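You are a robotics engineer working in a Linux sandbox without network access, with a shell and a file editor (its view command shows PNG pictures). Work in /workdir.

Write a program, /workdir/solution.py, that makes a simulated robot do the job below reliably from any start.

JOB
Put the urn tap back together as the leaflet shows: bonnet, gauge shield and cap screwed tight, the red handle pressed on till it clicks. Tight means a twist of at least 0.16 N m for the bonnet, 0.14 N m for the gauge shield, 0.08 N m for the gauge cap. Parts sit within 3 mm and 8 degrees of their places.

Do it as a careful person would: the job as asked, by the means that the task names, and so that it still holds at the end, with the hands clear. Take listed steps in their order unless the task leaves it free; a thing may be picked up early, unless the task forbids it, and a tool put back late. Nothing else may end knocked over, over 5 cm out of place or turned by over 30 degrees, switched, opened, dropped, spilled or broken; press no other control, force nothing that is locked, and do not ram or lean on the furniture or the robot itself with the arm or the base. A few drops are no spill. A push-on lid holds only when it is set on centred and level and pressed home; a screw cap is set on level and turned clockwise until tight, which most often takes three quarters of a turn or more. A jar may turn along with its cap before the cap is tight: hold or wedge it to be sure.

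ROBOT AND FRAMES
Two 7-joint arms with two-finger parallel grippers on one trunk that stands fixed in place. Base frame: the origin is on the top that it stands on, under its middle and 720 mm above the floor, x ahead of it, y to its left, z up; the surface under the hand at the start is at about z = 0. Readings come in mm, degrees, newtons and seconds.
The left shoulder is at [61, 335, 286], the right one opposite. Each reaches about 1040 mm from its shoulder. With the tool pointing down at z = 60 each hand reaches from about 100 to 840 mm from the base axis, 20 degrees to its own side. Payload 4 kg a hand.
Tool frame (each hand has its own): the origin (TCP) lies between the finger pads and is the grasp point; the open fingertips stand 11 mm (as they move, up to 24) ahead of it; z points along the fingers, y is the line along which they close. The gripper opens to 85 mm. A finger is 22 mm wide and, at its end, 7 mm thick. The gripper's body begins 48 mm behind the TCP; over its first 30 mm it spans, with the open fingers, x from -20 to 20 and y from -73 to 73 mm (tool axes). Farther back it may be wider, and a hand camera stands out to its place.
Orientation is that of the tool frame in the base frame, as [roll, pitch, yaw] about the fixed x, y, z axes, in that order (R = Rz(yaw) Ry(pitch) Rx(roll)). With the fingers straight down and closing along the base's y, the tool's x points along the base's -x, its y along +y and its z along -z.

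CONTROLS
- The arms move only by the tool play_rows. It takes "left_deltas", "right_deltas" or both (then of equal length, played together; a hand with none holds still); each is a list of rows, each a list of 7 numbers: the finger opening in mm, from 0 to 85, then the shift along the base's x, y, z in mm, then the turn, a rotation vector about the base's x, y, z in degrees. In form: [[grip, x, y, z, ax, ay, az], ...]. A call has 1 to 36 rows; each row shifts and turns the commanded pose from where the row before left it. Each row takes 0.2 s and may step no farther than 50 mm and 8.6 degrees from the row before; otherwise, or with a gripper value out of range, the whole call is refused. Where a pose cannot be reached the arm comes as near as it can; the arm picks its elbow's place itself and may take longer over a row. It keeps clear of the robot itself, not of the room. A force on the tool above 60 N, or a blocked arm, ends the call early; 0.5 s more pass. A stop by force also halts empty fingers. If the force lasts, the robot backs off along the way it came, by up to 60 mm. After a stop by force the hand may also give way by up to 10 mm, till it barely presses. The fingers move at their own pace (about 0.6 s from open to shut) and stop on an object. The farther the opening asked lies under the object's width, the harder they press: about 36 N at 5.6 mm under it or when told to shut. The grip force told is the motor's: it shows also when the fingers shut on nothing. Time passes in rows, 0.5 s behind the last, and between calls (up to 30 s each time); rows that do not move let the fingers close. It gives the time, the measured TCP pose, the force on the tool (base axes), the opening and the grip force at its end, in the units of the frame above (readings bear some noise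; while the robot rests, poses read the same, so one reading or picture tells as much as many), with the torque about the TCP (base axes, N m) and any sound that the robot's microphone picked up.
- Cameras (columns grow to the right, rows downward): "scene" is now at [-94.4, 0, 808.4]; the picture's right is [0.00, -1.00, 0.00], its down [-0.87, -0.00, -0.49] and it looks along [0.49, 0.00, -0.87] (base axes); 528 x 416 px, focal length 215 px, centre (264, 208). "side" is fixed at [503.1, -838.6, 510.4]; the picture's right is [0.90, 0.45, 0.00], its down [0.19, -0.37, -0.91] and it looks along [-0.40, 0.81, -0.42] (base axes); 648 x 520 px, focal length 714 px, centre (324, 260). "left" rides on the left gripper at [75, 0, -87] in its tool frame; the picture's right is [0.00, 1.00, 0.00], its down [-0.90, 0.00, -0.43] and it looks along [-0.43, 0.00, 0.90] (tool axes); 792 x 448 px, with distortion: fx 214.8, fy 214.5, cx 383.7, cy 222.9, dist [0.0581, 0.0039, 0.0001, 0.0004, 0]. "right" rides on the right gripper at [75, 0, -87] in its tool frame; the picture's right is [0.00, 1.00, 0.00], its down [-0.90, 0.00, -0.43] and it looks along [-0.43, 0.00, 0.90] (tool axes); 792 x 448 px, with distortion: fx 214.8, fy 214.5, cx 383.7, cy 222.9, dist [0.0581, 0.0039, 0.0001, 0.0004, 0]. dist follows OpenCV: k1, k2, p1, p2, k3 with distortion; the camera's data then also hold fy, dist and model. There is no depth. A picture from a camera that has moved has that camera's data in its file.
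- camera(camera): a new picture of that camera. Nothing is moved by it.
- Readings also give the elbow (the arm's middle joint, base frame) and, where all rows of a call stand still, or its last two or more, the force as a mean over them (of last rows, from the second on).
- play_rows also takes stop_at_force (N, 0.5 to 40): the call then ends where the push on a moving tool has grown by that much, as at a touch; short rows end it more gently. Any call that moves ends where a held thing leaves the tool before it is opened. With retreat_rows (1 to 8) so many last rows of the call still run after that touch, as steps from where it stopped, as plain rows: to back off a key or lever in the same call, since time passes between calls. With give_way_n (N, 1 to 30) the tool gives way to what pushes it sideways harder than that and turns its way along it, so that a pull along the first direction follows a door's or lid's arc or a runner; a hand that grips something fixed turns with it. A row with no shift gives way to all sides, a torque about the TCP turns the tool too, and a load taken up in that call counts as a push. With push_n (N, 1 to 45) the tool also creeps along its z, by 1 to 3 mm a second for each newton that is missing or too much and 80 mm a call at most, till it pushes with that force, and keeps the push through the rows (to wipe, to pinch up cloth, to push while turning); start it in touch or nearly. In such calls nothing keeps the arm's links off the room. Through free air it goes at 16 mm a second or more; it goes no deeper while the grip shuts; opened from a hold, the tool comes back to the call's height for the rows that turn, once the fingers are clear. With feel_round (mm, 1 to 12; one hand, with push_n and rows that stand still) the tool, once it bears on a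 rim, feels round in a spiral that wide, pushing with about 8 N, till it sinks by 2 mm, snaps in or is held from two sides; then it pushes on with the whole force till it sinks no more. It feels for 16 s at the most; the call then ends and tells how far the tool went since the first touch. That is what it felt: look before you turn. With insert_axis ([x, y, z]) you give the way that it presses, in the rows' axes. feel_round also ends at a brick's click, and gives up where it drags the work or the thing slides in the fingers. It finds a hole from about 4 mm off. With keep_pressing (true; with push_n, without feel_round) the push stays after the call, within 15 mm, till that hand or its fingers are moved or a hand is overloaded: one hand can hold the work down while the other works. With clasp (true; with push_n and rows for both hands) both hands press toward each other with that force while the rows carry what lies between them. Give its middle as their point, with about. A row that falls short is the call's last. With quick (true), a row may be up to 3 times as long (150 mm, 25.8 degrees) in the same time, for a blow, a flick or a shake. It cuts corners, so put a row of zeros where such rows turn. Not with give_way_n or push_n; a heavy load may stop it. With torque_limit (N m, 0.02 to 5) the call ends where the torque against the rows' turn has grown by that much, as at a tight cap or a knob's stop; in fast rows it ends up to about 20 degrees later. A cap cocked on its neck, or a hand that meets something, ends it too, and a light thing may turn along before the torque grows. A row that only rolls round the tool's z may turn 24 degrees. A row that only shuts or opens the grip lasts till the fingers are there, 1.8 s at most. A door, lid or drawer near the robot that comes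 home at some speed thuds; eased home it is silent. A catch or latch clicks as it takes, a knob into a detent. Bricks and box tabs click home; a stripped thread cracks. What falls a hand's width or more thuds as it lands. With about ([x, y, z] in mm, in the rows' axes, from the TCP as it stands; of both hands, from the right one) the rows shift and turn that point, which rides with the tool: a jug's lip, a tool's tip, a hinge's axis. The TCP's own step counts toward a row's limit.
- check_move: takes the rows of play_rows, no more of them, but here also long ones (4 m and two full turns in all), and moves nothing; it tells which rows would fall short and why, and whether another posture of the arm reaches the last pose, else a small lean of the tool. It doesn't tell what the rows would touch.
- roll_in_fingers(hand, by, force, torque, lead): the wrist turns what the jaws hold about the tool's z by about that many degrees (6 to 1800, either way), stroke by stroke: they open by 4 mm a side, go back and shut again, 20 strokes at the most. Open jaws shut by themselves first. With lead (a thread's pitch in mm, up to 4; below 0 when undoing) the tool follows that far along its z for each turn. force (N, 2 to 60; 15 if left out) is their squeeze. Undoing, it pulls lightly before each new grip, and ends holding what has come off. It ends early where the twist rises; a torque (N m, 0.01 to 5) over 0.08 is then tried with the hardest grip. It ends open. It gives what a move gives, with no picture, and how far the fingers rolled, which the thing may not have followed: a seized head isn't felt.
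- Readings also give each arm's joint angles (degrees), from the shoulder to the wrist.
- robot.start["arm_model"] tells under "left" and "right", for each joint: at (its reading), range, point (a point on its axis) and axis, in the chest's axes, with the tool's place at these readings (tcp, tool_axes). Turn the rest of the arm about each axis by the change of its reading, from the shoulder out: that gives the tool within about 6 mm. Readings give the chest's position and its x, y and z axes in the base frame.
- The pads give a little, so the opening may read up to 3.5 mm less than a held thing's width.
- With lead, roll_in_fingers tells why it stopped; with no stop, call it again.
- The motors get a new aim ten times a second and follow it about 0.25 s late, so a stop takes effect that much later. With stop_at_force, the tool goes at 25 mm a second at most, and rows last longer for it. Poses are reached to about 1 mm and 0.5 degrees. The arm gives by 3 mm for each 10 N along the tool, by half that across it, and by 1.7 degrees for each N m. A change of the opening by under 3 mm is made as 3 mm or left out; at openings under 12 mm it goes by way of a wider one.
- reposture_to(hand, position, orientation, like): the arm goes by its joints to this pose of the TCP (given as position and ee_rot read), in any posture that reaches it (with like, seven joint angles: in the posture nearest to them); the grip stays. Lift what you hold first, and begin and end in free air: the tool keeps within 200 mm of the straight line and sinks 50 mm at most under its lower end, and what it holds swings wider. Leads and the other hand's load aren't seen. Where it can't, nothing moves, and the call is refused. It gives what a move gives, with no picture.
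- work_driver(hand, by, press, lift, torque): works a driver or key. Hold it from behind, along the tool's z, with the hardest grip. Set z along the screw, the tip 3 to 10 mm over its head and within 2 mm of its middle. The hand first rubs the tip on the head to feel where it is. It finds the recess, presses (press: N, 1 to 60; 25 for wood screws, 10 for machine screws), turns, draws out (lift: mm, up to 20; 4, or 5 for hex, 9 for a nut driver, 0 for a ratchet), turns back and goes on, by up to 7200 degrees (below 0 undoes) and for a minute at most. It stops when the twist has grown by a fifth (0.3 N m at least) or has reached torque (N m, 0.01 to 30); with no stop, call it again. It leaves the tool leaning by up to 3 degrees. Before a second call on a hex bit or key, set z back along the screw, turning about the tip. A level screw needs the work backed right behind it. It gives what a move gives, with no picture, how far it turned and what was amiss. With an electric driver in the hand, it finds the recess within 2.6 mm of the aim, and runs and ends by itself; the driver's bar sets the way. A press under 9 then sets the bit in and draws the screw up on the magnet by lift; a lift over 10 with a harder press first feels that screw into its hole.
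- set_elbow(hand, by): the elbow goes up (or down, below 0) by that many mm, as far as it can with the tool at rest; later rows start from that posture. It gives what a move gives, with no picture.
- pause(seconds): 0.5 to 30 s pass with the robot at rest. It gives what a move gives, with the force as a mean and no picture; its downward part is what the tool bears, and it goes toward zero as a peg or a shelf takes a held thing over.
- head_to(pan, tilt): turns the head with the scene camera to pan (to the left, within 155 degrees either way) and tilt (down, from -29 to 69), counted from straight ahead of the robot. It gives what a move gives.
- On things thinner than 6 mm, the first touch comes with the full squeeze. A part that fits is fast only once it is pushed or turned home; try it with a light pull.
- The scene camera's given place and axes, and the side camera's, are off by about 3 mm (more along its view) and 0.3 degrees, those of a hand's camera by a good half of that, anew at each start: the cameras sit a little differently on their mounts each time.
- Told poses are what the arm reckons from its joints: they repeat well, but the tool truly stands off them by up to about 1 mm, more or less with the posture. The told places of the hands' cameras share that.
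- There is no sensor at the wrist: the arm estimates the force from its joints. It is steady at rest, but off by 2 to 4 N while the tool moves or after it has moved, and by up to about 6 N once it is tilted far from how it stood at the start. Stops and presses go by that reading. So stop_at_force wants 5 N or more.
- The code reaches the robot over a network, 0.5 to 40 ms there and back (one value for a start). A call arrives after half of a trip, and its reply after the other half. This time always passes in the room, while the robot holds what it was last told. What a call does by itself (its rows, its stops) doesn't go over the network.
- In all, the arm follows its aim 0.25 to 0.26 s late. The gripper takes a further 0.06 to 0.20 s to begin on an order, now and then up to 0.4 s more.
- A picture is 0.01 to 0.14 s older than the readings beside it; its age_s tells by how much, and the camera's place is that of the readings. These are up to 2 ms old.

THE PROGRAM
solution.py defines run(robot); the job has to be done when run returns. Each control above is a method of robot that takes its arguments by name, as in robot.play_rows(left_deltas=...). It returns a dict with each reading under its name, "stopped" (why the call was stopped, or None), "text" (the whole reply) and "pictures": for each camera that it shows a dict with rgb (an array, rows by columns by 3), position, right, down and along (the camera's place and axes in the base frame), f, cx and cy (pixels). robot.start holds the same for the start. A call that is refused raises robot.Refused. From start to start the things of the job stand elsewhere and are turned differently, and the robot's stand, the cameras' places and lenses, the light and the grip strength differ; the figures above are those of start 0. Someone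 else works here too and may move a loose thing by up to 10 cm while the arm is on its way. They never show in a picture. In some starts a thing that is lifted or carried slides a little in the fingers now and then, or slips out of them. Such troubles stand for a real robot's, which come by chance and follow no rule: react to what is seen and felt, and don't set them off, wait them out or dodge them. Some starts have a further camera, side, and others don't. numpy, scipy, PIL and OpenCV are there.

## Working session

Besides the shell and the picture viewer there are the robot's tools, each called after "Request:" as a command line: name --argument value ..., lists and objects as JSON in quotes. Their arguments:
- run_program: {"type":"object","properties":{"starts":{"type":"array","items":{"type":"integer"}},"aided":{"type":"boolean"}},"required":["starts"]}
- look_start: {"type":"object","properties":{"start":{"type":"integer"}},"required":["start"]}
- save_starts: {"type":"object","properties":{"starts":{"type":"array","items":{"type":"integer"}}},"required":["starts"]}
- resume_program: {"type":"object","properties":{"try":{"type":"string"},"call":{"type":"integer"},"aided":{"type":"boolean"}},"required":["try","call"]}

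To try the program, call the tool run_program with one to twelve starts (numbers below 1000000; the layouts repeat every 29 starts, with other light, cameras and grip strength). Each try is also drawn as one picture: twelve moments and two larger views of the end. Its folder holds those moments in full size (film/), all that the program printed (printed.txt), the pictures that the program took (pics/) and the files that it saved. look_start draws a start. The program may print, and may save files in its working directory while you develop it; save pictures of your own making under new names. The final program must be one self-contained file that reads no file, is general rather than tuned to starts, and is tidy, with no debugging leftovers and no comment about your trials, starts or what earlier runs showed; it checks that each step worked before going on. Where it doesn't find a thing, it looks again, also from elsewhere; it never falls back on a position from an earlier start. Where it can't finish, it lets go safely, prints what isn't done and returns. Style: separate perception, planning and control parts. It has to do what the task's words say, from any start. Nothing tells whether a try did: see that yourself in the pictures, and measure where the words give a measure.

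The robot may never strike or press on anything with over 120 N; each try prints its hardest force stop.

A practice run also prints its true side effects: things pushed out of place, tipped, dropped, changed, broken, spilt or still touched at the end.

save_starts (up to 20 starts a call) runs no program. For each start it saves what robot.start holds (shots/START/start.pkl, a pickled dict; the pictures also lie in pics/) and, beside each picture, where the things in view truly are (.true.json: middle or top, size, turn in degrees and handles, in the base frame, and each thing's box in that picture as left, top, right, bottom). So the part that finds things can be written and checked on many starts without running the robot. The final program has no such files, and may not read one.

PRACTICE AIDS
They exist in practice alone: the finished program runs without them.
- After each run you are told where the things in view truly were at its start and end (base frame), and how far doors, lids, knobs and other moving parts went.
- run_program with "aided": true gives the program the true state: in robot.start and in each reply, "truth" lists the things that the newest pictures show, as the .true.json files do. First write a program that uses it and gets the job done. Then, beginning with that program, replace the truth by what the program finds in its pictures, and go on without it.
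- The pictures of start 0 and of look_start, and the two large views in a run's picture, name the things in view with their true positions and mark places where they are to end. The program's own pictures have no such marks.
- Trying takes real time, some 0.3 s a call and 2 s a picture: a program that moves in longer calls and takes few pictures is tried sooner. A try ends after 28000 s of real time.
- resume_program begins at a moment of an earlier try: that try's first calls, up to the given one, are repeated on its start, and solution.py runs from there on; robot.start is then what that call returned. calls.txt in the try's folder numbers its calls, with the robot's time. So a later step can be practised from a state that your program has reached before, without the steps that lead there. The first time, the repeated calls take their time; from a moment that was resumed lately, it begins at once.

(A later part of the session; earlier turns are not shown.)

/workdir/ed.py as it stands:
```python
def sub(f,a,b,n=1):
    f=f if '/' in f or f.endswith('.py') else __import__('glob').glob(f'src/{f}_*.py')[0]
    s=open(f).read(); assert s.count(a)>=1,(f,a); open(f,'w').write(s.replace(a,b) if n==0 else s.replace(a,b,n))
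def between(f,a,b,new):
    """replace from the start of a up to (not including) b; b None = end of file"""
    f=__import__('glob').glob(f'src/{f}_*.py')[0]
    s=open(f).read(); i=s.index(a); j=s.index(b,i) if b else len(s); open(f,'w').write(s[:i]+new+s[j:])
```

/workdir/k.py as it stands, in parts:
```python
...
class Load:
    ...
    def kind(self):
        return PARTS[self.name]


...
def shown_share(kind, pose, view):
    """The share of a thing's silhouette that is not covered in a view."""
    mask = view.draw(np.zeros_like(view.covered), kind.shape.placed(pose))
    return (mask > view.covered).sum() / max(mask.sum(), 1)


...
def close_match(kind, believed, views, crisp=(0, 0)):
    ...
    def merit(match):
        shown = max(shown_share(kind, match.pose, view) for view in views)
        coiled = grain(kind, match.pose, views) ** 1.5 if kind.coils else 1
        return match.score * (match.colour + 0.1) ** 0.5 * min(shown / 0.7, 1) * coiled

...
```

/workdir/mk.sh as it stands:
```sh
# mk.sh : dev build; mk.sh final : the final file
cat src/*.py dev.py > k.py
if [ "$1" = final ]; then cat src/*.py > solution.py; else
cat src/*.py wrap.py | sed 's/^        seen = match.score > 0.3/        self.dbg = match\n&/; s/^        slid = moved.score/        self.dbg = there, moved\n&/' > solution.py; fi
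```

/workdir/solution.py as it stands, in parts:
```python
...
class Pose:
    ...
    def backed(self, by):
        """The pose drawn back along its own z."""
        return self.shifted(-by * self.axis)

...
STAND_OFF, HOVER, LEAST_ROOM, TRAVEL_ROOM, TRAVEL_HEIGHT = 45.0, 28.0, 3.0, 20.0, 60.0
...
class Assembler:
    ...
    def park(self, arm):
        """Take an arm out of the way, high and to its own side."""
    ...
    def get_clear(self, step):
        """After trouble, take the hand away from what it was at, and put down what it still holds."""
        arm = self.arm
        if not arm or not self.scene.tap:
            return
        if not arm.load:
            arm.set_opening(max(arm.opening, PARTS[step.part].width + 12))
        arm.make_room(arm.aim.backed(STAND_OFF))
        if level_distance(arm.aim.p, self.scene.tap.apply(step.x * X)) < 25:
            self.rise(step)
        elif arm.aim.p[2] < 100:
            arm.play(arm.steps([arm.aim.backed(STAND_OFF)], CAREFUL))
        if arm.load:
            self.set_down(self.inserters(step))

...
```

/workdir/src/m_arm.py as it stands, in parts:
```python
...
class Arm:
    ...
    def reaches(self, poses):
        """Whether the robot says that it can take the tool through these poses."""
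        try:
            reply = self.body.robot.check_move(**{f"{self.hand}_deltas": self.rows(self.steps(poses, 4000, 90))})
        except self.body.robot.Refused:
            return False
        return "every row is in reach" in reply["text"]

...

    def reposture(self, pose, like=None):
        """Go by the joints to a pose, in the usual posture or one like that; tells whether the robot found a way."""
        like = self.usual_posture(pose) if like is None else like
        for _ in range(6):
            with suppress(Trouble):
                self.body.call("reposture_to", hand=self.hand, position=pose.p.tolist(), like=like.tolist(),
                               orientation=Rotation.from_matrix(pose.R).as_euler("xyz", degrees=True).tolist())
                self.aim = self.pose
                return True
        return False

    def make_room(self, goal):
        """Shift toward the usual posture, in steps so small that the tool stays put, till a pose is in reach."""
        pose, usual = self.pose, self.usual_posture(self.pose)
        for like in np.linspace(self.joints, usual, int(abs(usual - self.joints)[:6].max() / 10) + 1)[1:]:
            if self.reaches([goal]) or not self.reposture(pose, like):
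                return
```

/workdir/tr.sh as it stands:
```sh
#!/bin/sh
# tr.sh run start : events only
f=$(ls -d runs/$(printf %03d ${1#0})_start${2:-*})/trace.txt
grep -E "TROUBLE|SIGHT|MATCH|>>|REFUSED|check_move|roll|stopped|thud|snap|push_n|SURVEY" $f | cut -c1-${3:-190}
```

```bash
cd /workdir && python - <<'EOF'
from ed import *
sub('g', """        shown = max(shown_share(kind, match.pose, view) for view in views)
""", """        shown = 1 if kind.long else max(shown_share(kind, match.pose, view) for view in views)
""")
EOF
sh mk.sh final; head -36 runs/066_start79/trace.txt | cut -c1-200; echo ...; sh tr.sh 66 79 200 | tail -n +8 | head -60
```

```text
  0    0.0 >> recover 
  1  368.0 r play (1, array([0., 0., 0.]))  -> [230.6 -11.8  99. ] F [-0.8 -0.1  0.1] w 52.8 0.0 q [111, 45, 76, 122, -55, 58, -176]   
  2  368.0 check_move NO right hand would fall short: row 1 (row 1: the arm would meet the robot's body; short by 45.0 mm and 0.0 degrees; another posture of the arm reaches the last po
  3  368.0 REFUSED reposture_to it found no way there; nothing moved
  4  368.0 REFUSED reposture_to it found no way there; nothing moved
  5  368.0 REFUSED reposture_to it found no way there; nothing moved
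  6  368.0 REFUSED reposture_to it found no way there; nothing moved
  7  368.0 REFUSED reposture_to it found no way there; nothing moved
  8  368.0 REFUSED reposture_to it found no way there; nothing moved
  9  368.8 TEXT head pan, tilt: [-2.5, 67.9]
  9  368.8 r play (7, array([ 0. ,  0. , 54.9]))  -> [230.6 -11.8  99. ] F [-0.7  0.   0.1] w 52.8 0.1 q [111, 45, 76, 122, -55, 58, -176]   
  9  368.8 !! TROUBLE in recover a pose is out of reach
  9  368.8 >> assemble =================== bonnet
  9  368.8 >> survey 
 10  368.8 check_move NO right hand would fall short: row 1, 2 (row 1: the arm would meet the robot's body; short by 231.0 mm and 0.0 degrees; another posture of the arm reaches the las
 11  368.8 check_move NO right hand would fall short: row 1, 2 (row 1: the arm would meet the robot's body; short by 281.0 mm and 0.0 degrees; another posture of the arm reaches the las
 12  368.8 check_move NO right hand would fall short: row 1, 2 (row 1: the arm would meet the robot's body; short by 331.0 mm and 0.0 degrees; another posture of the arm reaches the las
 13  368.8 check_move NO right hand would fall short: row 1, 2 (row 1: the arm would meet the robot's body; short by 271.0 mm and 0.0 degrees; another posture of the arm reaches the las
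 14  370.2 TEXT head pan, tilt: [-2.5, 67.9]
 14  370.2 r play (19, array([  0.,   0., 271.]))  -> [230.6 -11.8  99. ] F [-0.8 -0.1  0.1] w 52.8 0.0 q [111, 45, 76, 122, -55, 58, -176]   
 15  379.8 r repo   -> [ 300.6 -673.8  369.9] F [-1.3  1.3  0.5] w 52.8 0.0 q [-52, 14, 4, 78, -1, 87, 1]   
 16  380.9 l play (1, array([0., 0., 0.]))  -> [300.6 674.5 329.9] F [-0.8  0.2  0.6] w 85.2 0.1 q [-53, 15, 4, 84, -2, 80, 2]   
 18  381.8 l play (2, array([ 0.3, -0.3,  0. ]))  -> [300.7 674.3 329.9] F [-1.1 -0.7 -0.8] w 85.2 0.2 q [-52, 15, 4, 85, -1, 80, 1]   
 19  381.8 PIC 0 left
 21  384.8 l play (12, array([  23.2, -287.9,  -30. ]))  -> [324.3 386.1 299.9] F [-0.2  0.6  0.3] w 85.2 0.1 q [-29, -4, -16, 111, -1, 72, 14]   
 22  384.8 PIC 1 left
 24  387.8 l play (12, array([   6.2, -245.5,    0. ]))  -> [330.  140.5 299.7] F [ 0.1 -0.3  0. ] w 85.2 0.0 q [0, 6, -38, 103, 4, 72, -40]   
 25  387.8 PIC 2 left
 27  390.0 l play (8, array([-164.6,  -48.2,    0. ]))  -> [165.4  92.4 299.3] F [ 1.8  1.2 -0.3] w 85.2 0.0 q [6, -7, -52, 112, -6, 73, -40]   
 28  390.0 PIC 3 left
 30  396.5 l play (29, array([135.2, 581.6,   0. ]))  -> [300.4 674.5 300. ] F [-0.3 -1.2 -0.7] w 85.2 0.1 q [-56, 16, -1, 89, 0, 75, 0]   
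 31  397.6 l play (3, array([ 0.,  0., 30.]))  -> [301.5 673.6 330.1] F [-0.5  0.6 -0.2] w 85.2 0.0 q [-56, 15, -1, 84, 0, 80, 0]   
 32  398.8 r play (1, array([0., 0., 0.]))  -> [ 300.9 -673.6  369.9] F [-1.4  1.3  0.4] w 85.2 0.1 q [-52, 14, 4, 78, -1, 87, 1]   
 34  399.9 r play (3, array([  0.5,  -0.1, -39.9]))  -> [ 301.3 -674.1  329.8] F [-2.9  0.4  3.1] w 85.2 0.0 q [-54, 15, 1, 84, 0, 80, 1]   
 35  399.9 PIC 4 right
 37  402.9 r play (12, array([ 23.2, 287.9, -30. ]))  -> [ 324.5 -386.2  299.7] F [-1.6 -1.2  0.3] w 85.2 0.1 q [-31, -4, -18, 111, -1, 72, 14]   
...
  8  368.0 REFUSED reposture_to it found no way there; nothing moved
  9  368.8 !! TROUBLE in recover a pose is out of reach
  9  368.8 >> assemble =================== bonnet
  9  368.8 >> survey 
 10  368.8 check_move NO right hand would fall short: row 1, 2 (row 1: the arm would meet the robot's body; short by 231.0 mm and 0.0 degrees; another posture of the arm reaches the las
 11  368.8 check_move NO right hand would fall short: row 1, 2 (row 1: the arm would meet the robot's body; short by 281.0 mm and 0.0 degrees; another posture of the arm reaches the las
 12  368.8 check_move NO right hand would fall short: row 1, 2 (row 1: the arm would meet the robot's body; short by 331.0 mm and 0.0 degrees; another posture of the arm reaches the las
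 13  368.8 check_move NO right hand would fall short: row 1, 2 (row 1: the arm would meet the robot's body; short by 271.0 mm and 0.0 degrees; another posture of the arm reaches the las
 47  415.6 E0 SURVEY 10.8s wall 705.0 tap (array([230. , -12. ,  -0.3]), np.float64(-90.7)) block [292.5 142.8   0. ]
 87  492.8 E1 SURVEY 13.9s wall 705.0 tap (array([230. , -12. ,  -0.3]), np.float64(-90.7)) block [292.5 142.3   0. ]
 87  492.8 !! TROUBLE in survey it is not to be seen
 87  492.8 !! TROUBLE in assemble it is not to be seen
 87  492.8 >> recover 
 87  492.8 >> inspect 
 94  519.6 MATCH score 0.83 col 0.80 off [0.9 0.2 4.5] | [230.8 -11.8  89.2] tilt 0 yaw -91 TRUE [230.0, -11.0, 89.0] tilt 0 (n94)
 94  519.6 E2 SIGHT_FITTED 0.2s bonnet False | [230.8 -11.8  89.2] tilt 0 yaw -91 TRUE [230.0, -11.0, 89.0] tilt 0 (n94)
105  542.8 MATCH score 0.81 col 0.62 off [ 0.5 -0.   4.6] | [230.4 -12.   89.3] tilt 0 yaw -91 TRUE [230.0, -11.0, 89.0] tilt 0 (n105)
105  542.8 E3 SIGHT_FITTED 0.2s bonnet False | [230.4 -12.   89.3] tilt 0 yaw -91 TRUE [230.0, -11.0, 89.0] tilt 0 (n105)
105  542.8 >> assemble =================== bonnet
105  542.8 >> take_back 
117  573.8 l play (5, array([0., 0., 5.])) {'stop_at_force': 6.0} -> [231.1 -11.8 100.1] F [-1.4 -1.3  0.7] w 40.8 36.7 q [36, 33, -39, 115, 30, 42, -32] stopped in row 4 (left hand): the force on the
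119  582.1 l roll  {'by': -110.0, 'force': 30, 'torque': 1, 'lead': 2} -> [230.5 -12.7  99.9] F [-0.2  0.2  1.4] w 60.8 0.0 q [65, 27, 2, 116, -1, 36, -112]   -110.0
123  591.0 l play (5, array([0., 0., 5.])) {'stop_at_force': 6.0} -> [230.8 -13.  100.2] F [-1.2 -0.6 -0.5] w 39.6 34.1 q [32, 36, -45, 114, 36, 44, 21] stopped in row 3 (left hand): the force on the 
125  599.4 l roll  {'by': -110.0, 'force': 30, 'torque': 1, 'lead': 2} -> [231.1 -12.3 100.9] F [0.2 0.1 0.6] w 58.8 0.1 q [56, 28, -9, 115, 7, 38, -61]   -110.0
129  606.8 l play (5, array([0., 0., 5.])) {'stop_at_force': 6.0} -> [231.1 -12.1 101.2] F [ 0.1  0.1 -0.9] w 40.8 38.3 q [36, 33, -39, 115, 31, 42, 25] stopped in row 4 (left hand): the force on the 
131  615.0 l roll  {'by': -110.0, 'force': 30, 'torque': 1, 'lead': 2} -> [231.1 -12.8 101.2] F [ 0.1  0.3 -1.5] w 60.4 0.0 q [59, 28, -6, 115, 4, 38, -59]   -110.0
137  625.7 >> set_down 
138  625.7 E4 SIGHT_LOAD 0.1s bonnet slid False 0.73 0.73 held [-0.5 -0.  31.9] ax [ -0.1   0.  -57.3] | [231.2 -11.6 153.8] tilt 0 yaw -149 TRUE [230.0, -12.0, 154.0] tilt 0 (n138)
143  632.8 E5 SIGHT_LOAD 0.1s bonnet slid False 0.81 0.81 held [-0.5 -0.  31.9] ax [ -0.1   0.  -57.3] | [200.2 101.   55.6] tilt 0 yaw -59 TRUE [200.0, 101.0, 56.0] tilt 1 (n143)
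154  661.6 >> take right cost 0.4 lean 0
155  661.6 E6 SIGHT 0.2s bonnet [199.9 100.7  20.5] tilt 0 yaw -59 TRUE [200.0, 101.0, 21.0] tilt 0 (n155)
157  663.9 E7 SIGHT 0.8s bonnet [200.  100.7  20.2] tilt 0 yaw -59 TRUE [200.0, 101.0, 21.0] tilt 0 (n157)
167  678.3 >> lower 
168  678.3 E8 SIGHT_LOAD 0.1s bonnet slid False 0.74 0.73 held [-0.  -0.  30.2] ax [  0.3   0.  -57.3] | [191.2 -76.4 166.1] tilt 1 yaw -60 TRUE [191.0, -76.0, 166.0] tilt 0 (n168)
170  680.4 E9 SIGHT_LOAD 0.1s bonnet slid False 0.72 0.72 held [-0.  -0.  30.2] ax [  0.3   0.  -57.3] | [230.3 -12.  165.9] tilt 1 yaw -60 TRUE [230.0, -12.0, 166.0] tilt 0 (n170)
170  680.4 E10 SIGHT_TARGET 0.2s meets [230.6 -12.1  80.2] rests [229.8 -12.   69.2] tap [229.8 -12.1  -0.4]
181  692.2 r play (2, array([ 0. ,  0. , -5.1])) {'stop_at_force': 6.0} -> [229.6 -12.   99.8] F [-1.6 -1.1  0.8] w 40.8 36.1 q [33, 31, -39, 119, 31, 39, -33] stopped in row 2 (right hand): the force
182  692.2 E11 SIGHT_LOAD 0.1s bonnet slid False 0.63 0.63 held [-0.  -0.  30.2] ax [  0.3   0.  -57.3] | [229.7 -11.8  90.4] tilt 1 yaw -60 TRUE [230.0, -11.0, 91.0] tilt 0 (n182)
183  699.9 r roll  {'by': 110.0, 'force': 30, 'torque': 0.3, 'lead': 2} -> [229.7 -12.5 100.2] F [-0.8  0.7 -0.3] w 60.8 0.1 q [62, 25, 1, 120, -1, 34, -111]   110.0
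185  713.0 r roll  {'by': 110.0, 'force': 30, 'torque': 0.3, 'lead': 2} -> [230.4 -11.3 100.2] F [-2.7 -0.5 -0.5] w 60.4 0.1 q [55, 26, -9, 119, 7, 36, -62]   110.0
187  724.6 r roll  {'by': 110.0, 'force': 30, 'torque': 0.3, 'lead': 2} -> [230.  -11.4  99.7] F [-0.5 -0.8 -1.1] w 60.0 0.0 q [57, 26, -6, 119, 4, 36, -59]   110.0
189  736.1 r roll  {'by': 110.0, 'force': 30, 'torque': 0.3, 'lead': 2} -> [230.4 -11.4  98.8] F [-2.7 -0.6  0.4] w 60.8 0.1 q [58, 26, -5, 119, 4, 35, -58]   110.0
191  747.7 r roll  {'by': 110.0, 'force': 30, 'torque': 0.3, 'lead': 2} -> [229.9 -11.4  98.3] F [-2.4 -0.7  0.4] w 60.4 0.0 q [58, 26, -4, 119, 3, 35, -58]   110.0
193  759.2 r roll  {'by': 110.0, 'force': 30, 'torque': 0.3, 'lead': 2} -> [230.7 -11.4  97.4] F [-1.5 -0.7  2.9] w 60.0 0.0 q [59, 26, -4, 120, 3, 35, -58]   110.0
195  770.8 r roll  {'by': 110.0, 'force': 30, 'torque': 0.3, 'lead': 2} -> [230.1 -11.5  97.2] F [-1.6  0.5  0.2] w 60.8 0.1 q [59, 26, -4, 120, 3, 35, -58]   110.0
197  782.3 r roll  {'by': 110.0, 'force': 30, 'torque': 0.3, 'lead': 2} -> [230.4 -11.4  96.7] F [-0.8  1.3  2.8] w 60.4 0.0 q [59, 26, -3, 120, 2, 35, -57]   110.0
199  793.9 r roll  {'by': 110.0, 'force': 30, 'torque': 0.3, 'lead': 2} -> [230.  -11.5  95.9] F [-2.5 -0.8  0.1] w 58.8 0.0 q [59, 26, -3, 120, 2, 34, -57]   110.0
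201  812.5 r roll  {'by': 110.0, 'force': 30, 'torque': 0.3, 'lead': 2} -> [229.7 -11.7  95.6] F [-1.1  1.   0.5] w 60.8 0.0 q [55, 26, -9, 119, 7, 35, -40] the twist at the wrist rose to the torque a
203  827.6 r roll  {'by': 110.0, 'force': 30, 'torque': 0.3, 'lead': 2} -> [229.9 -11.   95.9] F [-1.4 -0.8 -0.7] w 60.4 0.1 q [38, 30, -32, 119, 25, 38, 23] the twist at the wrist rose to the torque 
205  830.2 >> inspect 
212  835.5 MATCH score 0.82 col 0.63 off [ 0.6  0.  -0.4] | [230.5 -11.9  84.3] tilt 0 yaw -91 TRUE [230.0, -11.0, 85.0] tilt 0 (n212)
212  835.5 E12 SIGHT_FITTED 0.2s bonnet True | [229.8 -12.   84.7] tilt 0 yaw -91 TRUE [230.0, -11.0, 85.0] tilt 0 (n212)
```

```bash
cd /workdir && python - <<'EOF'
from ed import *
old=open('src_bak_060/m_arm.py').read()
between('m', "    def reposture(self", None, old[old.index("    def reposture(self"):])
sub('p', """        arm.make_room(arm.aim.backed(STAND_OFF))
        if level_distance""", """        if not (arm.load or arm.reaches([arm.aim.backed(10)])):
            self.park(arm)
        elif level_distance""")
EOF
sh mk.sh final; diff -r src_bak_060 src; awk 'length>120' solution.py; sh mk.sh
```

```text
diff -r src_bak_060/g_find.py src/g_find.py
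19a20,25
> def shown_share(kind, pose, view):
>     """The share of a thing's silhouette that is not covered in a view."""
>     mask = view.draw(np.zeros_like(view.covered), kind.shape.placed(pose))
>     return (mask > view.covered).sum() / max(mask.sum(), 1)
> 
> 
111c117,119
<         return match.score * (match.colour + 0.1) ** 0.5 * (grain(kind, match.pose, views) ** 1.5 if kind.coils else 1)
---
>         shown = 1 if kind.long else max(shown_share(kind, match.pose, view) for view in views)
>         coiled = grain(kind, match.pose, views) ** 1.5 if kind.coils else 1
>         return match.score * (match.colour + 0.1) ** 0.5 * min(shown / 0.7, 1) * coiled
238,240c246
<             place = match.pose.apply(kind.middle)
<             doubts = sum(other is kind and level_distance(place, there) < 20 for other, there in self.ruled_out)
<             return match.score * match.colour * match.footprint * 0.3 ** doubts
---
>             return match.score * match.colour * match.footprint * 0.3 ** self.doubts(kind, match.pose)
291a298,299
>             if name in self.loose and self.doubts(kind, self.loose[name]) > 1:
>                 del self.loose[name]
310a319,323
> 
>     def doubts(self, kind, pose):
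>         """How often a thing has been ruled out in about this place."""
>         place = pose.apply(kind.middle)
>         return sum(other is kind and level_distance(place, there) < 20 for other, there in self.ruled_out)
diff -r src_bak_060/m_arm.py src/m_arm.py
10a11
> STROKE, MOST_TWIST = 110.0, 135.0  # a wrist that is wound farther swings the elbow round toward the robot's body
192,193c193,197
<     def roll(self, degrees, torque):
<         """Turn what the fingers hold along a thread; tells whether that torque was reached, and after what turn."""
---
>     def stroke(self, way, torque):
>         """Turn what is between the fingers down (way 1) or up (-1) a thread, let go, and wind the wrist back.
> 
>         Tells whether that torque was reached with hardly a turn.
>         """
195c199,201
<         reply = self.body.call("roll_in_fingers", hand=self.hand, by=degrees, force=30, torque=torque, lead=2)
---
>         room = MOST_TWIST + way * self.model.polar(self.aim, self.twist)[5]
>         reply = self.body.call("roll_in_fingers", hand=self.hand, by=way * float(np.clip(room, 30, STROKE)),
>                                force=30, torque=torque, lead=2)
197c203,207
<         return "torque" in (reply["stopped"] or ""), abs(reply.get("fingers rolled", degrees))
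---
>         if self.holds:
>             self.set_opening(self.opening + 12)
>         back = Pose(self.aim.p, tool_down(bearing(self.aim.p - self.model.foot) + way * STROKE / 2))
>         self.move(*self.model.arc(self.aim, back, self.twist))
>         return "torque" in (reply["stopped"] or "") and abs(reply["fingers rolled"]) < 20
diff -r src_bak_060/p_job.py src/p_job.py
7a8
> STROKES_A_THREAD = 24
157,158c158
<             arm.roll(-1500, torque=1)
<             arm.close_to(load.kind.squeeze)
---
>             self.unscrew(load.kind)
249a250,254
>         if not any(self.arm.stroke(1, step.torque) for _ in range(STROKES_A_THREAD)):
>             raise Trouble("it does not get tight")
> 
>     def unscrew(self, kind):
>         """Undo the part in the fingers till a light pull lifts it."""
251,253c256,258
<         for _ in range(6):
<             tight, turned = arm.roll(400, step.torque)
<             if tight and turned < 20:
---
>         for _ in range(STROKES_A_THREAD):
>             grip = arm.aim
>             if arm.creep(5 * Z, GENTLE):
255c260,263
<         raise Trouble("it does not get tight")
---
>             arm.move(grip, shift=SLOW)
>             arm.stroke(-1, torque=1)
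>             arm.close_to(kind.squeeze)
>         raise Trouble("it does not come off")
304c312,314
<         if level_distance(arm.aim.p, self.scene.tap.apply(step.x * X)) < 25:
---
>         if not (arm.load or arm.reaches([arm.aim.backed(10)])):
>             self.park(arm)
>         elif level_distance(arm.aim.p, self.scene.tap.apply(step.x * X)) < 25:
307c317
<             arm.move(arm.aim.backed(STAND_OFF))
---
>             arm.play(arm.steps([arm.aim.backed(STAND_OFF)], CAREFUL))
```

Request:
run_program --starts '[79,82,86,87,88,89,90,91,92,93,94,97]'

```text
start 79: the program ran to its end; ended at 1353 s after 715 calls; force stops 0; side effects: none; picture: runs/067_start79/film.png
truly, at the start (base frame, mm): seat cup middle [126.0, 103.0, 11.0], turned 56.0 degrees; valve stem middle [95.0, 149.0, 26.0], turned -137.0 degrees; valve spring middle [212.0, -227.0, 8.0], turned -175.0 degrees; gauge seal middle [89.0, -128.0, 4.0], turned -31.0 degrees; sight tube middle [292.0, 118.0, 54.0], turned -91.0 degrees; bonnet middle [167.0, 175.0, 21.0], turned -121.0 degrees; tap handle middle [370.0, 238.0, 9.0], turned -138.0 degrees; gauge shield middle [116.0, 27.0, 14.0], turned 138.0 degrees; gauge cap middle [102.0, -30.0, 8.0], turned 136.0 degrees; leaflet middle [442.0, -70.0, 133.0], turned -93.0 degrees; draining block middle [292.0, 143.0, 9.0], turned -91.0 degrees
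truly, at the end (base frame, mm): seat cup middle [230.0, -12.0, 69.0], turned 26.0 degrees; valve stem middle [230.0, -12.0, 92.0], turned -167.0 degrees; valve spring middle [230.0, -10.0, 92.0], turned -165.0 degrees; gauge seal middle [230.0, -79.0, 70.0], turned 14.0 degrees; sight tube middle [229.0, -80.0, 124.0], turned -91.0 degrees; bonnet middle [230.0, -11.0, 85.0], turned -136.0 degrees; tap handle middle [230.0, -12.0, 132.0], turned -91.0 degrees; gauge shield middle [229.0, -79.0, 130.0], turned -68.0 degrees; gauge cap middle [229.0, -79.0, 180.0], turned -179.0 degrees; leaflet middle [506.0, -710.0, 133.0], turned -91.0 degrees; wash arm middle [280.0, -707.0, 13.0], turned -91.0 degrees; rinse arm middle [352.0, -708.0, 10.0], turned -91.0 degrees; folded blue t-shirt middle [160.0, 542.0, 31.0], turned -89.0 degrees; folded blue t-shirt middle [161.0, 534.0, 10.0], turned -92.0 degrees; thrust washer middle [335.0, -468.0, 3.0], turned -91.0 degrees; wash jet middle [222.0, -453.0, 17.0], turned -91.0 degrees
calls 715 t 1353.0 cpu 94

start 82: the program ran to its end; ended at 1942 s after 924 calls; force stops 0; side effects: none; picture: runs/067_start82/film.png
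truly, at the start (base frame, mm): seat cup middle [132.0, -18.0, 11.0], turned 145.0 degrees; valve stem middle [39.0, 246.0, 26.0], turned 163.0 degrees; valve spring middle [131.0, 40.0, 8.0], turned -137.0 degrees; gauge seal middle [66.0, -25.0, 4.0], turned -141.0 degrees; sight tube middle [191.0, 346.0, 54.0], turned -77.0 degrees; bonnet middle [-13.0, 210.0, 21.0], turned 166.0 degrees; tap handle middle [306.0, 489.0, 9.0], turned 15.0 degrees; gauge shield middle [-6.0, 434.0, 14.0], turned -93.0 degrees; gauge cap middle [197.0, -50.0, 8.0], turned 136.0 degrees; leaflet middle [383.0, 139.0, 133.0], turned -91.0 degrees; spacer bush middle [265.0, -191.0, 8.0], turned -91.0 degrees; draining block middle [185.0, 370.0, 9.0], turned -77.0 degrees; wash jet middle [197.0, -198.0, 17.0], turned -91.0 degrees; wash jet middle [152.0, -197.0, 17.0], turned -91.0 degrees; thrust washer middle [264.0, -256.0, 3.0], turned -91.0 degrees; wash jet middle [196.0, -242.0, 17.0], turned -91.0 degrees
truly, at the end (base frame, mm): seat cup middle [159.0, 200.0, 69.0], turned 71.0 degrees; valve stem middle [160.0, 200.0, 92.0], turned 116.0 degrees; valve spring middle [160.0, 201.0, 92.0], turned -138.0 degrees; gauge seal middle [159.0, 133.0, 70.0], turned 152.0 degrees; sight tube middle [159.0, 132.0, 124.0], turned -28.0 degrees; bonnet middle [159.0, 201.0, 85.0], turned 120.0 degrees; tap handle middle [160.0, 200.0, 132.0], turned -90.0 degrees; gauge shield middle [159.0, 133.0, 130.0], turned 61.0 degrees; gauge cap middle [159.0, 133.0, 180.0], turned 166.0 degrees; leaflet middle [435.0, -498.0, 133.0], turned -91.0 degrees; clean-out stopper middle [190.0, -792.0, 17.0], turned -91.0 degrees; rinse arm middle [281.0, -496.0, 10.0], turned -91.0 degrees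; nozzle block middle [145.0, -769.0, 8.0], turned -91.0 degrees; folded blue t-shirt middle [89.0, 754.0, 31.0], turned -89.0 degrees; wash arm middle [209.0, -495.0, 13.0], turned -91.0 degrees; folded blue t-shirt middle [90.0, 746.0, 10.0], turned -92.0 degrees
gauge shield: it does not get tight
calls 924 t 1942.4 cpu 122

start 86: the program ran to its end; ended at 1258 s after 719 calls; force stops 0; side effects: none; picture: runs/067_start86/film.png
truly, at the start (base frame, mm): seat cup middle [140.0, -121.0, 11.0], turned -159.0 degrees; valve stem middle [198.0, 305.0, 26.0], turned -138.0 degrees; valve spring middle [103.0, -27.0, 8.0], turned -2.0 degrees; gauge seal middle [186.0, -204.0, 4.0], turned -51.0 degrees; sight tube middle [291.0, 192.0, 54.0], turned -79.0 degrees; bonnet middle [335.0, 359.0, 21.0], turned -36.0 degrees; tap handle middle [55.0, 160.0, 9.0], turned 167.0 degrees; gauge shield middle [138.0, 84.0, 14.0], turned 150.0 degrees; gauge cap middle [278.0, -190.0, 8.0], turned -141.0 degrees; leaflet middle [453.0, 12.0, 133.0], turned -91.0 degrees; draining block middle [287.0, 217.0, 9.0], turned -79.0 degrees; spacer bush middle [336.0, -332.0, 8.0], turned -91.0 degrees; wash jet middle [267.0, -339.0, 17.0], turned -91.0 degrees; thrust washer middle [335.0, -397.0, 3.0], turned -91.0 degrees; wash jet middle [267.0, -383.0, 17.0], turned -91.0 degrees; wash jet middle [222.0, -339.0, 17.0], turned -91.0 degrees
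truly, at the end (base frame, mm): seat cup middle [230.0, 60.0, 69.0], turned -131.0 degrees; valve stem middle [230.0, 60.0, 92.0], turned -153.0 degrees; valve spring middle [230.0, 58.0, 92.0], turned 14.0 degrees; gauge seal middle [230.0, -9.0, 70.0], turned -30.0 degrees; sight tube middle [229.0, -9.0, 124.0], turned -80.0 degrees; bonnet middle [230.0, 59.0, 85.0], turned -155.0 degrees; tap handle middle [230.0, 60.0, 132.0], turned -90.0 degrees; gauge shield middle [229.0, -9.0, 130.0], turned 149.0 degrees; gauge cap middle [229.0, -9.0, 180.0], turned -156.0 degrees; leaflet middle [506.0, -639.0, 133.0], turned -91.0 degrees; wash arm middle [280.0, -636.0, 13.0], turned -91.0 degrees; rinse arm middle [352.0, -637.0, 10.0], turned -91.0 degrees; folded blue t-shirt middle [160.0, 613.0, 31.0], turned -89.0 degrees; folded blue t-shirt middle [161.0, 604.0, 10.0], turned -92.0 degrees; clean-out stopper middle [260.0, -933.0, 17.0], turned -91.0 degrees; nozzle block middle [216.0, -911.0, 8.0], turned -91.0 degrees
calls 719 t 1258.3 cpu 85

start 87: the program ran to its end; ended at 1229 s after 657 calls; force stops 0; side effects: none; picture: runs/067_start87/film.png
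truly, at the start (base frame, mm): seat cup middle [189.0, -318.0, 11.0], turned 25.0 degrees; valve stem middle [200.0, 214.0, 26.0], turned -23.0 degrees; valve spring middle [101.0, -91.0, 8.0], turned -131.0 degrees; gauge seal middle [194.0, -164.0, 4.0], turned -141.0 degrees; sight tube middle [284.0, 138.0, 54.0], turned -91.0 degrees; bonnet middle [179.0, -99.0, 21.0], turned -130.0 degrees; tap handle middle [218.0, 79.0, 9.0], turned 73.0 degrees; gauge shield middle [403.0, 322.0, 14.0], turned -158.0 degrees; gauge cap middle [247.0, -179.0, 8.0], turned 151.0 degrees; leaflet middle [489.0, -24.0, 133.0], turned -91.0 degrees; wash jet middle [303.0, -375.0, 17.0], turned -91.0 degrees; spacer bush middle [371.0, -367.0, 8.0], turned -91.0 degrees; wash jet middle [258.0, -374.0, 17.0], turned -91.0 degrees; wash jet middle [302.0, -419.0, 17.0], turned -91.0 degrees; wash jet middle [257.0, -418.0, 17.0], turned -91.0 degrees; wash jet middle [213.0, -373.0, 17.0], turned -91.0 degrees
truly, at the end (base frame, mm): seat cup middle [266.0, 23.0, 69.0], turned 54.0 degrees; valve stem middle [266.0, 23.0, 92.0], turned -46.0 degrees; valve spring middle [266.0, 24.0, 92.0], turned -76.0 degrees; gauge seal middle [265.0, -45.0, 70.0], turned -150.0 degrees; sight tube middle [265.0, -44.0, 124.0], turned -106.0 degrees; bonnet middle [266.0, 24.0, 85.0], turned -159.0 degrees; tap handle middle [266.0, 23.0, 132.0], turned -91.0 degrees; gauge shield middle [265.0, -44.0, 130.0], turned 160.0 degrees; gauge cap middle [265.0, -44.0, 180.0], turned 156.0 degrees; wash arm middle [315.0, -672.0, 13.0], turned -91.0 degrees; folded blue t-shirt middle [195.0, 578.0, 31.0], turned -89.0 degrees; rinse arm middle [387.0, -673.0, 10.0], turned -91.0 degrees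; leaflet middle [541.0, -674.0, 133.0], turned -91.0 degrees; folded blue t-shirt middle [196.0, 569.0, 10.0], turned -92.0 degrees; wash jet middle [302.0, -419.0, 17.0], turned -91.0 degrees; wash jet middle [257.0, -418.0, 17.0], turned -91.0 degrees
calls 657 t 1229.1 cpu 71

start 88: the program ran to its end; ended at 1176 s after 653 calls; force stops 0; side effects: none; picture: runs/067_start88/film.png
truly, at the start (base frame, mm): seat cup middle [139.0, -278.0, 11.0], turned 48.0 degrees; valve stem middle [287.0, 371.0, 26.0], turned -9.0 degrees; valve spring middle [188.0, -254.0, 8.0], turned -48.0 degrees; gauge seal middle [108.0, -183.0, 4.0], turned -5.0 degrees; sight tube middle [269.0, 217.0, 54.0], turned -83.0 degrees; bonnet middle [168.0, 145.0, 21.0], turned 90.0 degrees; tap handle middle [143.0, 291.0, 9.0], turned -16.0 degrees; gauge shield middle [66.0, 89.0, 14.0], turned 133.0 degrees; gauge cap middle [291.0, -220.0, 8.0], turned 3.0 degrees; leaflet middle [452.0, 6.0, 133.0], turned -93.0 degrees; spacer bush middle [336.0, -332.0, 8.0], turned -91.0 degrees; thrust washer middle [335.0, -397.0, 3.0], turned -91.0 degrees; wash jet middle [267.0, -339.0, 17.0], turned -91.0 degrees; wash jet middle [267.0, -383.0, 17.0], turned -91.0 degrees; leaflet middle [506.0, -639.0, 133.0], turned -91.0 degrees; wash jet middle [222.0, -339.0, 17.0], turned -91.0 degrees
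truly, at the end (base frame, mm): seat cup middle [230.0, 60.0, 69.0], turned -31.0 degrees; valve stem middle [230.0, 60.0, 92.0], turned -41.0 degrees; valve spring middle [231.0, 59.0, 92.0], turned -36.0 degrees; gauge seal middle [229.0, -8.0, 70.0], turned 3.0 degrees; sight tube middle [230.0, -9.0, 124.0], turned -103.0 degrees; bonnet middle [230.0, 59.0, 85.0], turned 62.0 degrees; tap handle middle [230.0, 60.0, 132.0], turned -91.0 degrees; gauge shield middle [229.0, -9.0, 130.0], turned -7.0 degrees; gauge cap middle [229.0, -9.0, 180.0], turned 63.0 degrees; leaflet middle [506.0, -639.0, 133.0], turned -91.0 degrees; wash arm middle [280.0, -636.0, 13.0], turned -91.0 degrees; rinse arm middle [352.0, -637.0, 10.0], turned -91.0 degrees; folded blue t-shirt middle [160.0, 613.0, 31.0], turned -89.0 degrees; folded blue t-shirt middle [161.0, 604.0, 10.0], turned -92.0 degrees; clean-out stopper middle [260.0, -933.0, 17.0], turned -91.0 degrees; nozzle block middle [216.0, -911.0, 8.0], turned -91.0 degrees
calls 653 t 1175.7 cpu 74

start 89: the program ran to its end; ended at 1277 s after 724 calls; force stops 0; side effects: none; picture: runs/067_start89/film.png
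truly, at the start (base frame, mm): seat cup middle [215.0, -286.0, 11.0], turned -13.0 degrees; valve stem middle [50.0, 244.0, 26.0], turned 76.0 degrees; valve spring middle [46.0, -108.0, 8.0], turned 123.0 degrees; gauge seal middle [229.0, -237.0, 4.0], turned 96.0 degrees; sight tube middle [199.0, 159.0, 54.0], turned -61.0 degrees; bonnet middle [96.0, -35.0, 21.0], turned 92.0 degrees; tap handle middle [137.0, 74.0, 9.0], turned 117.0 degrees; gauge shield middle [263.0, 309.0, 14.0], turned -37.0 degrees; gauge cap middle [120.0, -195.0, 8.0], turned 96.0 degrees; leaflet middle [506.0, -710.0, 133.0], turned -91.0 degrees; thrust washer middle [335.0, -468.0, 3.0], turned -91.0 degrees; leaflet middle [454.0, -76.0, 133.0], turned -92.0 degrees; spacer bush middle [336.0, -403.0, 8.0], turned -91.0 degrees; wash jet middle [267.0, -454.0, 17.0], turned -91.0 degrees; wash jet middle [268.0, -410.0, 17.0], turned -91.0 degrees; wash jet middle [222.0, -453.0, 17.0], turned -91.0 degrees
truly, at the end (base frame, mm): seat cup middle [231.0, -12.0, 69.0], turned 14.0 degrees; valve stem middle [231.0, -11.0, 92.0], turned 90.0 degrees; valve spring middle [231.0, -11.0, 92.0], turned 91.0 degrees; gauge seal middle [229.0, -79.0, 70.0], turned 118.0 degrees; sight tube middle [229.0, -80.0, 124.0], turned -76.0 degrees; bonnet middle [230.0, -11.0, 85.0], turned 2.0 degrees; tap handle middle [231.0, -11.0, 132.0], turned 90.0 degrees; gauge shield middle [229.0, -79.0, 130.0], turned 27.0 degrees; gauge cap middle [229.0, -79.0, 180.0], turned 81.0 degrees; leaflet middle [506.0, -710.0, 133.0], turned -91.0 degrees; wash arm middle [280.0, -707.0, 13.0], turned -91.0 degrees; rinse arm middle [352.0, -708.0, 10.0], turned -91.0 degrees; folded blue t-shirt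 middle [160.0, 542.0, 31.0], turned -89.0 degrees; folded blue t-shirt middle [161.0, 534.0, 10.0], turned -92.0 degrees; wash jet middle [267.0, -454.0, 17.0], turned -91.0 degrees; thrust washer middle [335.0, -468.0, 3.0], turned -91.0 degrees
bonnet: the hand does not reach its place
calls 724 t 1276.7 cpu 88

start 90: the program ran to its end; ended at 1193 s after 678 calls; force stops 0; side effects: none; picture: runs/067_start90/film.png
truly, at the start (base frame, mm): seat cup middle [171.0, -274.0, 11.0], turned 87.0 degrees; valve stem middle [176.0, 183.0, 26.0], turned -158.0 degrees; valve spring middle [135.0, -222.0, 8.0], turned -135.0 degrees; gauge seal middle [342.0, -315.0, 4.0], turned 152.0 degrees; sight tube middle [254.0, 126.0, 54.0], turned -94.0 degrees; bonnet middle [122.0, 235.0, 21.0], turned -122.0 degrees; tap handle middle [134.0, 112.0, 9.0], turned -129.0 degrees; gauge shield middle [95.0, 51.0, 14.0], turned 140.0 degrees; gauge cap middle [82.0, -142.0, 8.0], turned -160.0 degrees; leaflet middle [453.0, -59.0, 133.0], turned -91.0 degrees; thrust washer middle [335.0, -468.0, 3.0], turned -91.0 degrees; wash jet middle [267.0, -454.0, 17.0], turned -91.0 degrees; spacer bush middle [336.0, -403.0, 8.0], turned -91.0 degrees; wash jet middle [268.0, -410.0, 17.0], turned -91.0 degrees; leaflet middle [506.0, -710.0, 133.0], turned -91.0 degrees; wash jet middle [222.0, -453.0, 17.0], turned -91.0 degrees
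truly, at the end (base frame, mm): seat cup middle [230.0, -11.0, 69.0], turned 84.0 degrees; valve stem middle [230.0, -11.0, 92.0], turned 172.0 degrees; valve spring middle [230.0, -12.0, 92.0], turned -136.0 degrees; gauge seal middle [230.0, -80.0, 70.0], turned 124.0 degrees; sight tube middle [230.0, -79.0, 124.0], turned -95.0 degrees; bonnet middle [230.0, -11.0, 85.0], turned -166.0 degrees; tap handle middle [230.0, -11.0, 132.0], turned 89.0 degrees; gauge shield middle [229.0, -79.0, 130.0], turned -117.0 degrees; gauge cap middle [229.0, -79.0, 180.0], turned -145.0 degrees; leaflet middle [506.0, -710.0, 133.0], turned -91.0 degrees; wash arm middle [280.0, -707.0, 13.0], turned -91.0 degrees; rinse arm middle [352.0, -708.0, 10.0], turned -91.0 degrees; folded blue t-shirt middle [160.0, 542.0, 31.0], turned -89.0 degrees; folded blue t-shirt middle [161.0, 534.0, 10.0], turned -92.0 degrees; wash jet middle [267.0, -454.0, 17.0], turned -91.0 degrees; thrust washer middle [335.0, -468.0, 3.0], turned -91.0 degrees
calls 678 t 1193.2 cpu 69

start 91: the program ran to its end; ended at 2401 s after 1248 calls; force stops 0; side effects: none; picture: runs/067_start91/film.png
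truly, at the start (base frame, mm): seat cup middle [154.0, -350.0, 11.0], turned -117.0 degrees; valve stem middle [140.0, 186.0, 26.0], turned 105.0 degrees; valve spring middle [330.0, -289.0, 8.0], turned 107.0 degrees; gauge seal middle [147.0, -197.0, 4.0], turned -110.0 degrees; sight tube middle [239.0, 111.0, 54.0], turned -77.0 degrees; bonnet middle [228.0, 293.0, 21.0], turned 49.0 degrees; tap handle middle [335.0, 226.0, 9.0], turned -40.0 degrees; gauge shield middle [181.0, 39.0, 14.0], turned 86.0 degrees; gauge cap middle [125.0, -86.0, 8.0], turned 122.0 degrees; leaflet middle [453.0, -59.0, 133.0], turned -91.0 degrees; spacer bush middle [335.0, -403.0, 8.0], turned -91.0 degrees; thrust washer middle [335.0, -468.0, 3.0], turned -91.0 degrees; wash jet middle [267.0, -410.0, 17.0], turned -91.0 degrees; wash jet middle [267.0, -454.0, 17.0], turned -91.0 degrees; leaflet middle [505.0, -710.0, 133.0], turned -91.0 degrees; wash jet middle [222.0, -409.0, 17.0], turned -91.0 degrees
truly, at the end (base frame, mm): seat cup middle [231.0, -11.0, 69.0], turned 165.0 degrees; valve stem middle [230.0, -12.0, 92.0], turned 105.0 degrees; valve spring middle [230.0, -12.0, 92.0], turned 45.0 degrees; gauge seal middle [230.0, -79.0, 70.0], turned -158.0 degrees; sight tube middle [229.0, -80.0, 124.0], turned -92.0 degrees; bonnet middle [230.0, -12.0, 85.0], turned 16.0 degrees; tap handle middle [230.0, -12.0, 132.0], turned 88.0 degrees; gauge shield middle [229.0, -80.0, 130.0], turned -148.0 degrees; gauge cap middle [229.0, -80.0, 180.0], turned 138.0 degrees; leaflet middle [505.0, -710.0, 133.0], turned -91.0 degrees; wash arm middle [280.0, -707.0, 13.0], turned -91.0 degrees; rinse arm middle [352.0, -708.0, 10.0], turned -91.0 degrees; folded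 blue t-shirt middle [160.0, 542.0, 31.0], turned -89.0 degrees; folded blue t-shirt middle [161.0, 534.0, 10.0], turned -92.0 degrees; wash jet middle [267.0, -454.0, 17.0], turned -91.0 degrees; thrust washer middle [335.0, -468.0, 3.0], turned -91.0 degrees
valve stem: it has slipped out of the fingers
valve spring: it has slipped out of the fingers
gauge seal: it does not sit in its place
gauge seal: it has slipped out of the fingers
gauge shield: it does not get tight
calls 1248 t 2400.8 cpu 152

start 92: the program ran to its end; ended at 1697 s after 1034 calls; force stops 0; side effects: none; picture: runs/067_start92/film.png
truly, at the start (base frame, mm): seat cup middle [87.0, 5.0, 11.0], turned 155.0 degrees; valve stem middle [292.0, 305.0, 26.0], turned 44.0 degrees; valve spring middle [132.0, -141.0, 8.0], turned -18.0 degrees; gauge seal middle [140.0, 55.0, 4.0], turned -134.0 degrees; sight tube middle [255.0, 156.0, 54.0], turned -99.0 degrees; bonnet middle [153.0, 155.0, 21.0], turned 139.0 degrees; tap handle middle [83.0, 202.0, 9.0], turned -11.0 degrees; gauge shield middle [196.0, 281.0, 14.0], turned -45.0 degrees; gauge cap middle [338.0, -247.0, 8.0], turned 19.0 degrees; leaflet middle [453.0, 11.0, 133.0], turned -91.0 degrees; draining block middle [259.0, 181.0, 9.0], turned -99.0 degrees; spacer bush middle [335.0, -332.0, 8.0], turned -91.0 degrees; wash jet middle [267.0, -339.0, 17.0], turned -91.0 degrees; thrust washer middle [335.0, -397.0, 3.0], turned -91.0 degrees; wash jet middle [222.0, -339.0, 17.0], turned -91.0 degrees; wash jet middle [267.0, -383.0, 17.0], turned -91.0 degrees
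truly, at the end (base frame, mm): seat cup middle [229.0, 59.0, 69.0], turned -164.0 degrees; valve stem middle [229.0, 59.0, 92.0], turned -173.0 degrees; valve spring middle [230.0, 59.0, 92.0], turned 14.0 degrees; gauge seal middle [230.0, -9.0, 70.0], turned -113.0 degrees; sight tube middle [229.0, -9.0, 124.0], turned -113.0 degrees; bonnet middle [230.0, 59.0, 85.0], turned 128.0 degrees; tap handle middle [229.0, 59.0, 132.0], turned -91.0 degrees; gauge shield middle [229.0, -9.0, 130.0], turned 52.0 degrees; gauge cap middle [229.0, -9.0, 180.0], turned 47.0 degrees; leaflet middle [505.0, -639.0, 133.0], turned -91.0 degrees; wash arm middle [280.0, -636.0, 13.0], turned -91.0 degrees; rinse arm middle [352.0, -637.0, 10.0], turned -91.0 degrees; folded blue t-shirt middle [160.0, 613.0, 31.0], turned -89.0 degrees; folded blue t-shirt middle [161.0, 604.0, 10.0], turned -92.0 degrees; clean-out stopper middle [260.0, -933.0, 17.0], turned -91.0 degrees; nozzle block middle [215.0, -911.0, 8.0], turned -91.0 degrees
valve stem: it does not sit in its place
sight tube: it has slipped out of the fingers
calls 1034 t 1696.7 cpu 127

start 93: the program ran to its end; ended at 1401 s after 788 calls; force stops 0; side effects: none; picture: runs/067_start93/film.png
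truly, at the start (base frame, mm): seat cup middle [62.0, -127.0, 11.0], turned 77.0 degrees; valve stem middle [181.0, 155.0, 26.0], turned 26.0 degrees; valve spring middle [151.0, -183.0, 8.0], turned -127.0 degrees; gauge seal middle [303.0, -302.0, 4.0], turned -96.0 degrees; sight tube middle [260.0, 171.0, 54.0], turned -110.0 degrees; bonnet middle [83.0, 71.0, 21.0], turned -40.0 degrees; tap handle middle [108.0, 229.0, 9.0], turned 64.0 degrees; gauge shield middle [255.0, 321.0, 14.0], turned 51.0 degrees; gauge cap middle [213.0, -195.0, 8.0], turned -145.0 degrees; leaflet middle [453.0, 12.0, 133.0], turned -91.0 degrees; spacer bush middle [336.0, -332.0, 8.0], turned -91.0 degrees; draining block middle [269.0, 194.0, 9.0], turned -110.0 degrees; thrust washer middle [335.0, -397.0, 3.0], turned -91.0 degrees; wash jet middle [267.0, -339.0, 17.0], turned -91.0 degrees; wash jet middle [267.0, -383.0, 17.0], turned -91.0 degrees; wash jet middle [222.0, -339.0, 17.0], turned -91.0 degrees
truly, at the end (base frame, mm): seat cup middle [231.0, 59.0, 69.0], turned 104.0 degrees; valve stem middle [231.0, 59.0, 92.0], turned 27.0 degrees; valve spring middle [230.0, 60.0, 92.0], turned -137.0 degrees; gauge seal middle [230.0, -9.0, 70.0], turned -41.0 degrees; sight tube middle [229.0, -9.0, 124.0], turned -125.0 degrees; bonnet middle [230.0, 59.0, 85.0], turned 66.0 degrees; tap handle middle [231.0, 59.0, 132.0], turned 89.0 degrees; gauge shield middle [229.0, -9.0, 130.0], turned 66.0 degrees; gauge cap middle [229.0, -9.0, 180.0], turned -157.0 degrees; leaflet middle [506.0, -639.0, 133.0], turned -91.0 degrees; wash arm middle [280.0, -636.0, 13.0], turned -91.0 degrees; rinse arm middle [352.0, -637.0, 10.0], turned -91.0 degrees; folded blue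 t-shirt middle [160.0, 613.0, 31.0], turned -89.0 degrees; folded blue t-shirt middle [161.0, 604.0, 10.0], turned -92.0 degrees; clean-out stopper middle [260.0, -933.0, 17.0], turned -91.0 degrees; nozzle block middle [216.0, -911.0, 8.0], turned -91.0 degrees
gauge cap: it has slipped out of the fingers
calls 788 t 1401.0 cpu 92

start 94: the program ran to its end; ended at 1419 s after 781 calls; force stops 0; side effects: none; picture: runs/067_start94/film.png
truly, at the start (base frame, mm): seat cup middle [141.0, -188.0, 11.0], turned -163.0 degrees; valve stem middle [104.0, -127.0, 26.0], turned 105.0 degrees; valve spring middle [305.0, -290.0, 8.0], turned 43.0 degrees; gauge seal middle [266.0, -320.0, 4.0], turned -133.0 degrees; sight tube middle [291.0, 144.0, 54.0], turned -64.0 degrees; bonnet middle [356.0, 200.0, 21.0], turned 63.0 degrees; tap handle middle [184.0, 133.0, 9.0], turned 179.0 degrees; gauge shield middle [33.0, 173.0, 14.0], turned 110.0 degrees; gauge cap middle [128.0, -266.0, 8.0], turned -104.0 degrees; spacer bush middle [336.0, -403.0, 8.0], turned -91.0 degrees; thrust washer middle [335.0, -468.0, 3.0], turned -91.0 degrees; leaflet middle [454.0, -76.0, 133.0], turned -91.0 degrees; wash jet middle [268.0, -410.0, 17.0], turned -91.0 degrees; wash jet middle [267.0, -454.0, 17.0], turned -91.0 degrees; wash jet middle [223.0, -409.0, 17.0], turned -91.0 degrees; wash jet middle [222.0, -453.0, 17.0], turned -91.0 degrees
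truly, at the end (base frame, mm): seat cup middle [229.0, -11.0, 69.0], turned -142.0 degrees; valve stem middle [230.0, -11.0, 92.0], turned 135.0 degrees; valve spring middle [231.0, -11.0, 92.0], turned 102.0 degrees; gauge seal middle [229.0, -80.0, 70.0], turned -101.0 degrees; sight tube middle [230.0, -80.0, 124.0], turned -64.0 degrees; bonnet middle [230.0, -11.0, 85.0], turned 34.0 degrees; tap handle middle [230.0, -11.0, 132.0], turned 90.0 degrees; gauge shield middle [229.0, -79.0, 130.0], turned -131.0 degrees; gauge cap middle [229.0, -79.0, 180.0], turned 8.0 degrees; leaflet middle [506.0, -710.0, 133.0], turned -91.0 degrees; wash arm middle [280.0, -707.0, 13.0], turned -91.0 degrees; rinse arm middle [352.0, -708.0, 10.0], turned -91.0 degrees; folded blue t-shirt middle [160.0, 542.0, 31.0], turned -89.0 degrees; folded blue t-shirt middle [161.0, 534.0, 10.0], turned -92.0 degrees; wash jet middle [267.0, -454.0, 17.0], turned -91.0 degrees; thrust washer middle [335.0, -468.0, 3.0], turned -91.0 degrees
tap handle: it has slipped out of the fingers
calls 781 t 1419.4 cpu 108

start 97: the program ran to its end; ended at 1316 s after 712 calls; force stops 0; side effects: none; picture: runs/067_start97/film.png
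truly, at the start (base frame, mm): seat cup middle [135.0, -162.0, 11.0], turned -109.0 degrees; valve stem middle [216.0, 188.0, 7.0], turned 56.0 degrees; valve spring middle [327.0, -353.0, 8.0], turned 127.0 degrees; gauge seal middle [240.0, -297.0, 4.0], turned -110.0 degrees; sight tube middle [285.0, 128.0, 54.0], turned -88.0 degrees; bonnet middle [134.0, 136.0, 21.0], turned 118.0 degrees; tap handle middle [33.0, 154.0, 9.0], turned -143.0 degrees; gauge shield middle [121.0, 21.0, 14.0], turned 133.0 degrees; gauge cap middle [198.0, -183.0, 8.0], turned 4.0 degrees; leaflet middle [453.0, -72.0, 133.0], turned -90.0 degrees; leaflet middle [506.0, -710.0, 133.0], turned -91.0 degrees; thrust washer middle [335.0, -468.0, 3.0], turned -91.0 degrees; spacer bush middle [336.0, -403.0, 8.0], turned -91.0 degrees; wash jet middle [267.0, -454.0, 17.0], turned -91.0 degrees; wash jet middle [268.0, -410.0, 17.0], turned -91.0 degrees; wash jet middle [222.0, -453.0, 17.0], turned -91.0 degrees
truly, at the end (base frame, mm): seat cup middle [230.0, -12.0, 69.0], turned -66.0 degrees; valve stem middle [230.0, -11.0, 92.0], turned 8.0 degrees; valve spring middle [231.0, -11.0, 92.0], turned -127.0 degrees; gauge seal middle [229.0, -79.0, 70.0], turned -99.0 degrees; sight tube middle [230.0, -79.0, 124.0], turned -122.0 degrees; bonnet middle [230.0, -11.0, 85.0], turned 88.0 degrees; tap handle middle [230.0, -11.0, 132.0], turned 89.0 degrees; gauge shield middle [229.0, -79.0, 130.0], turned 46.0 degrees; gauge cap middle [229.0, -79.0, 180.0], turned 30.0 degrees; leaflet middle [506.0, -710.0, 133.0], turned -91.0 degrees; wash arm middle [280.0, -707.0, 13.0], turned -91.0 degrees; rinse arm middle [352.0, -708.0, 10.0], turned -91.0 degrees; folded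 blue t-shirt middle [160.0, 542.0, 31.0], turned -89.0 degrees; folded blue t-shirt middle [161.0, 534.0, 10.0], turned -92.0 degrees; wash jet middle [267.0, -454.0, 17.0], turned -91.0 degrees; thrust washer middle [335.0, -468.0, 3.0], turned -91.0 degrees
calls 712 t 1316.1 cpu 78
```

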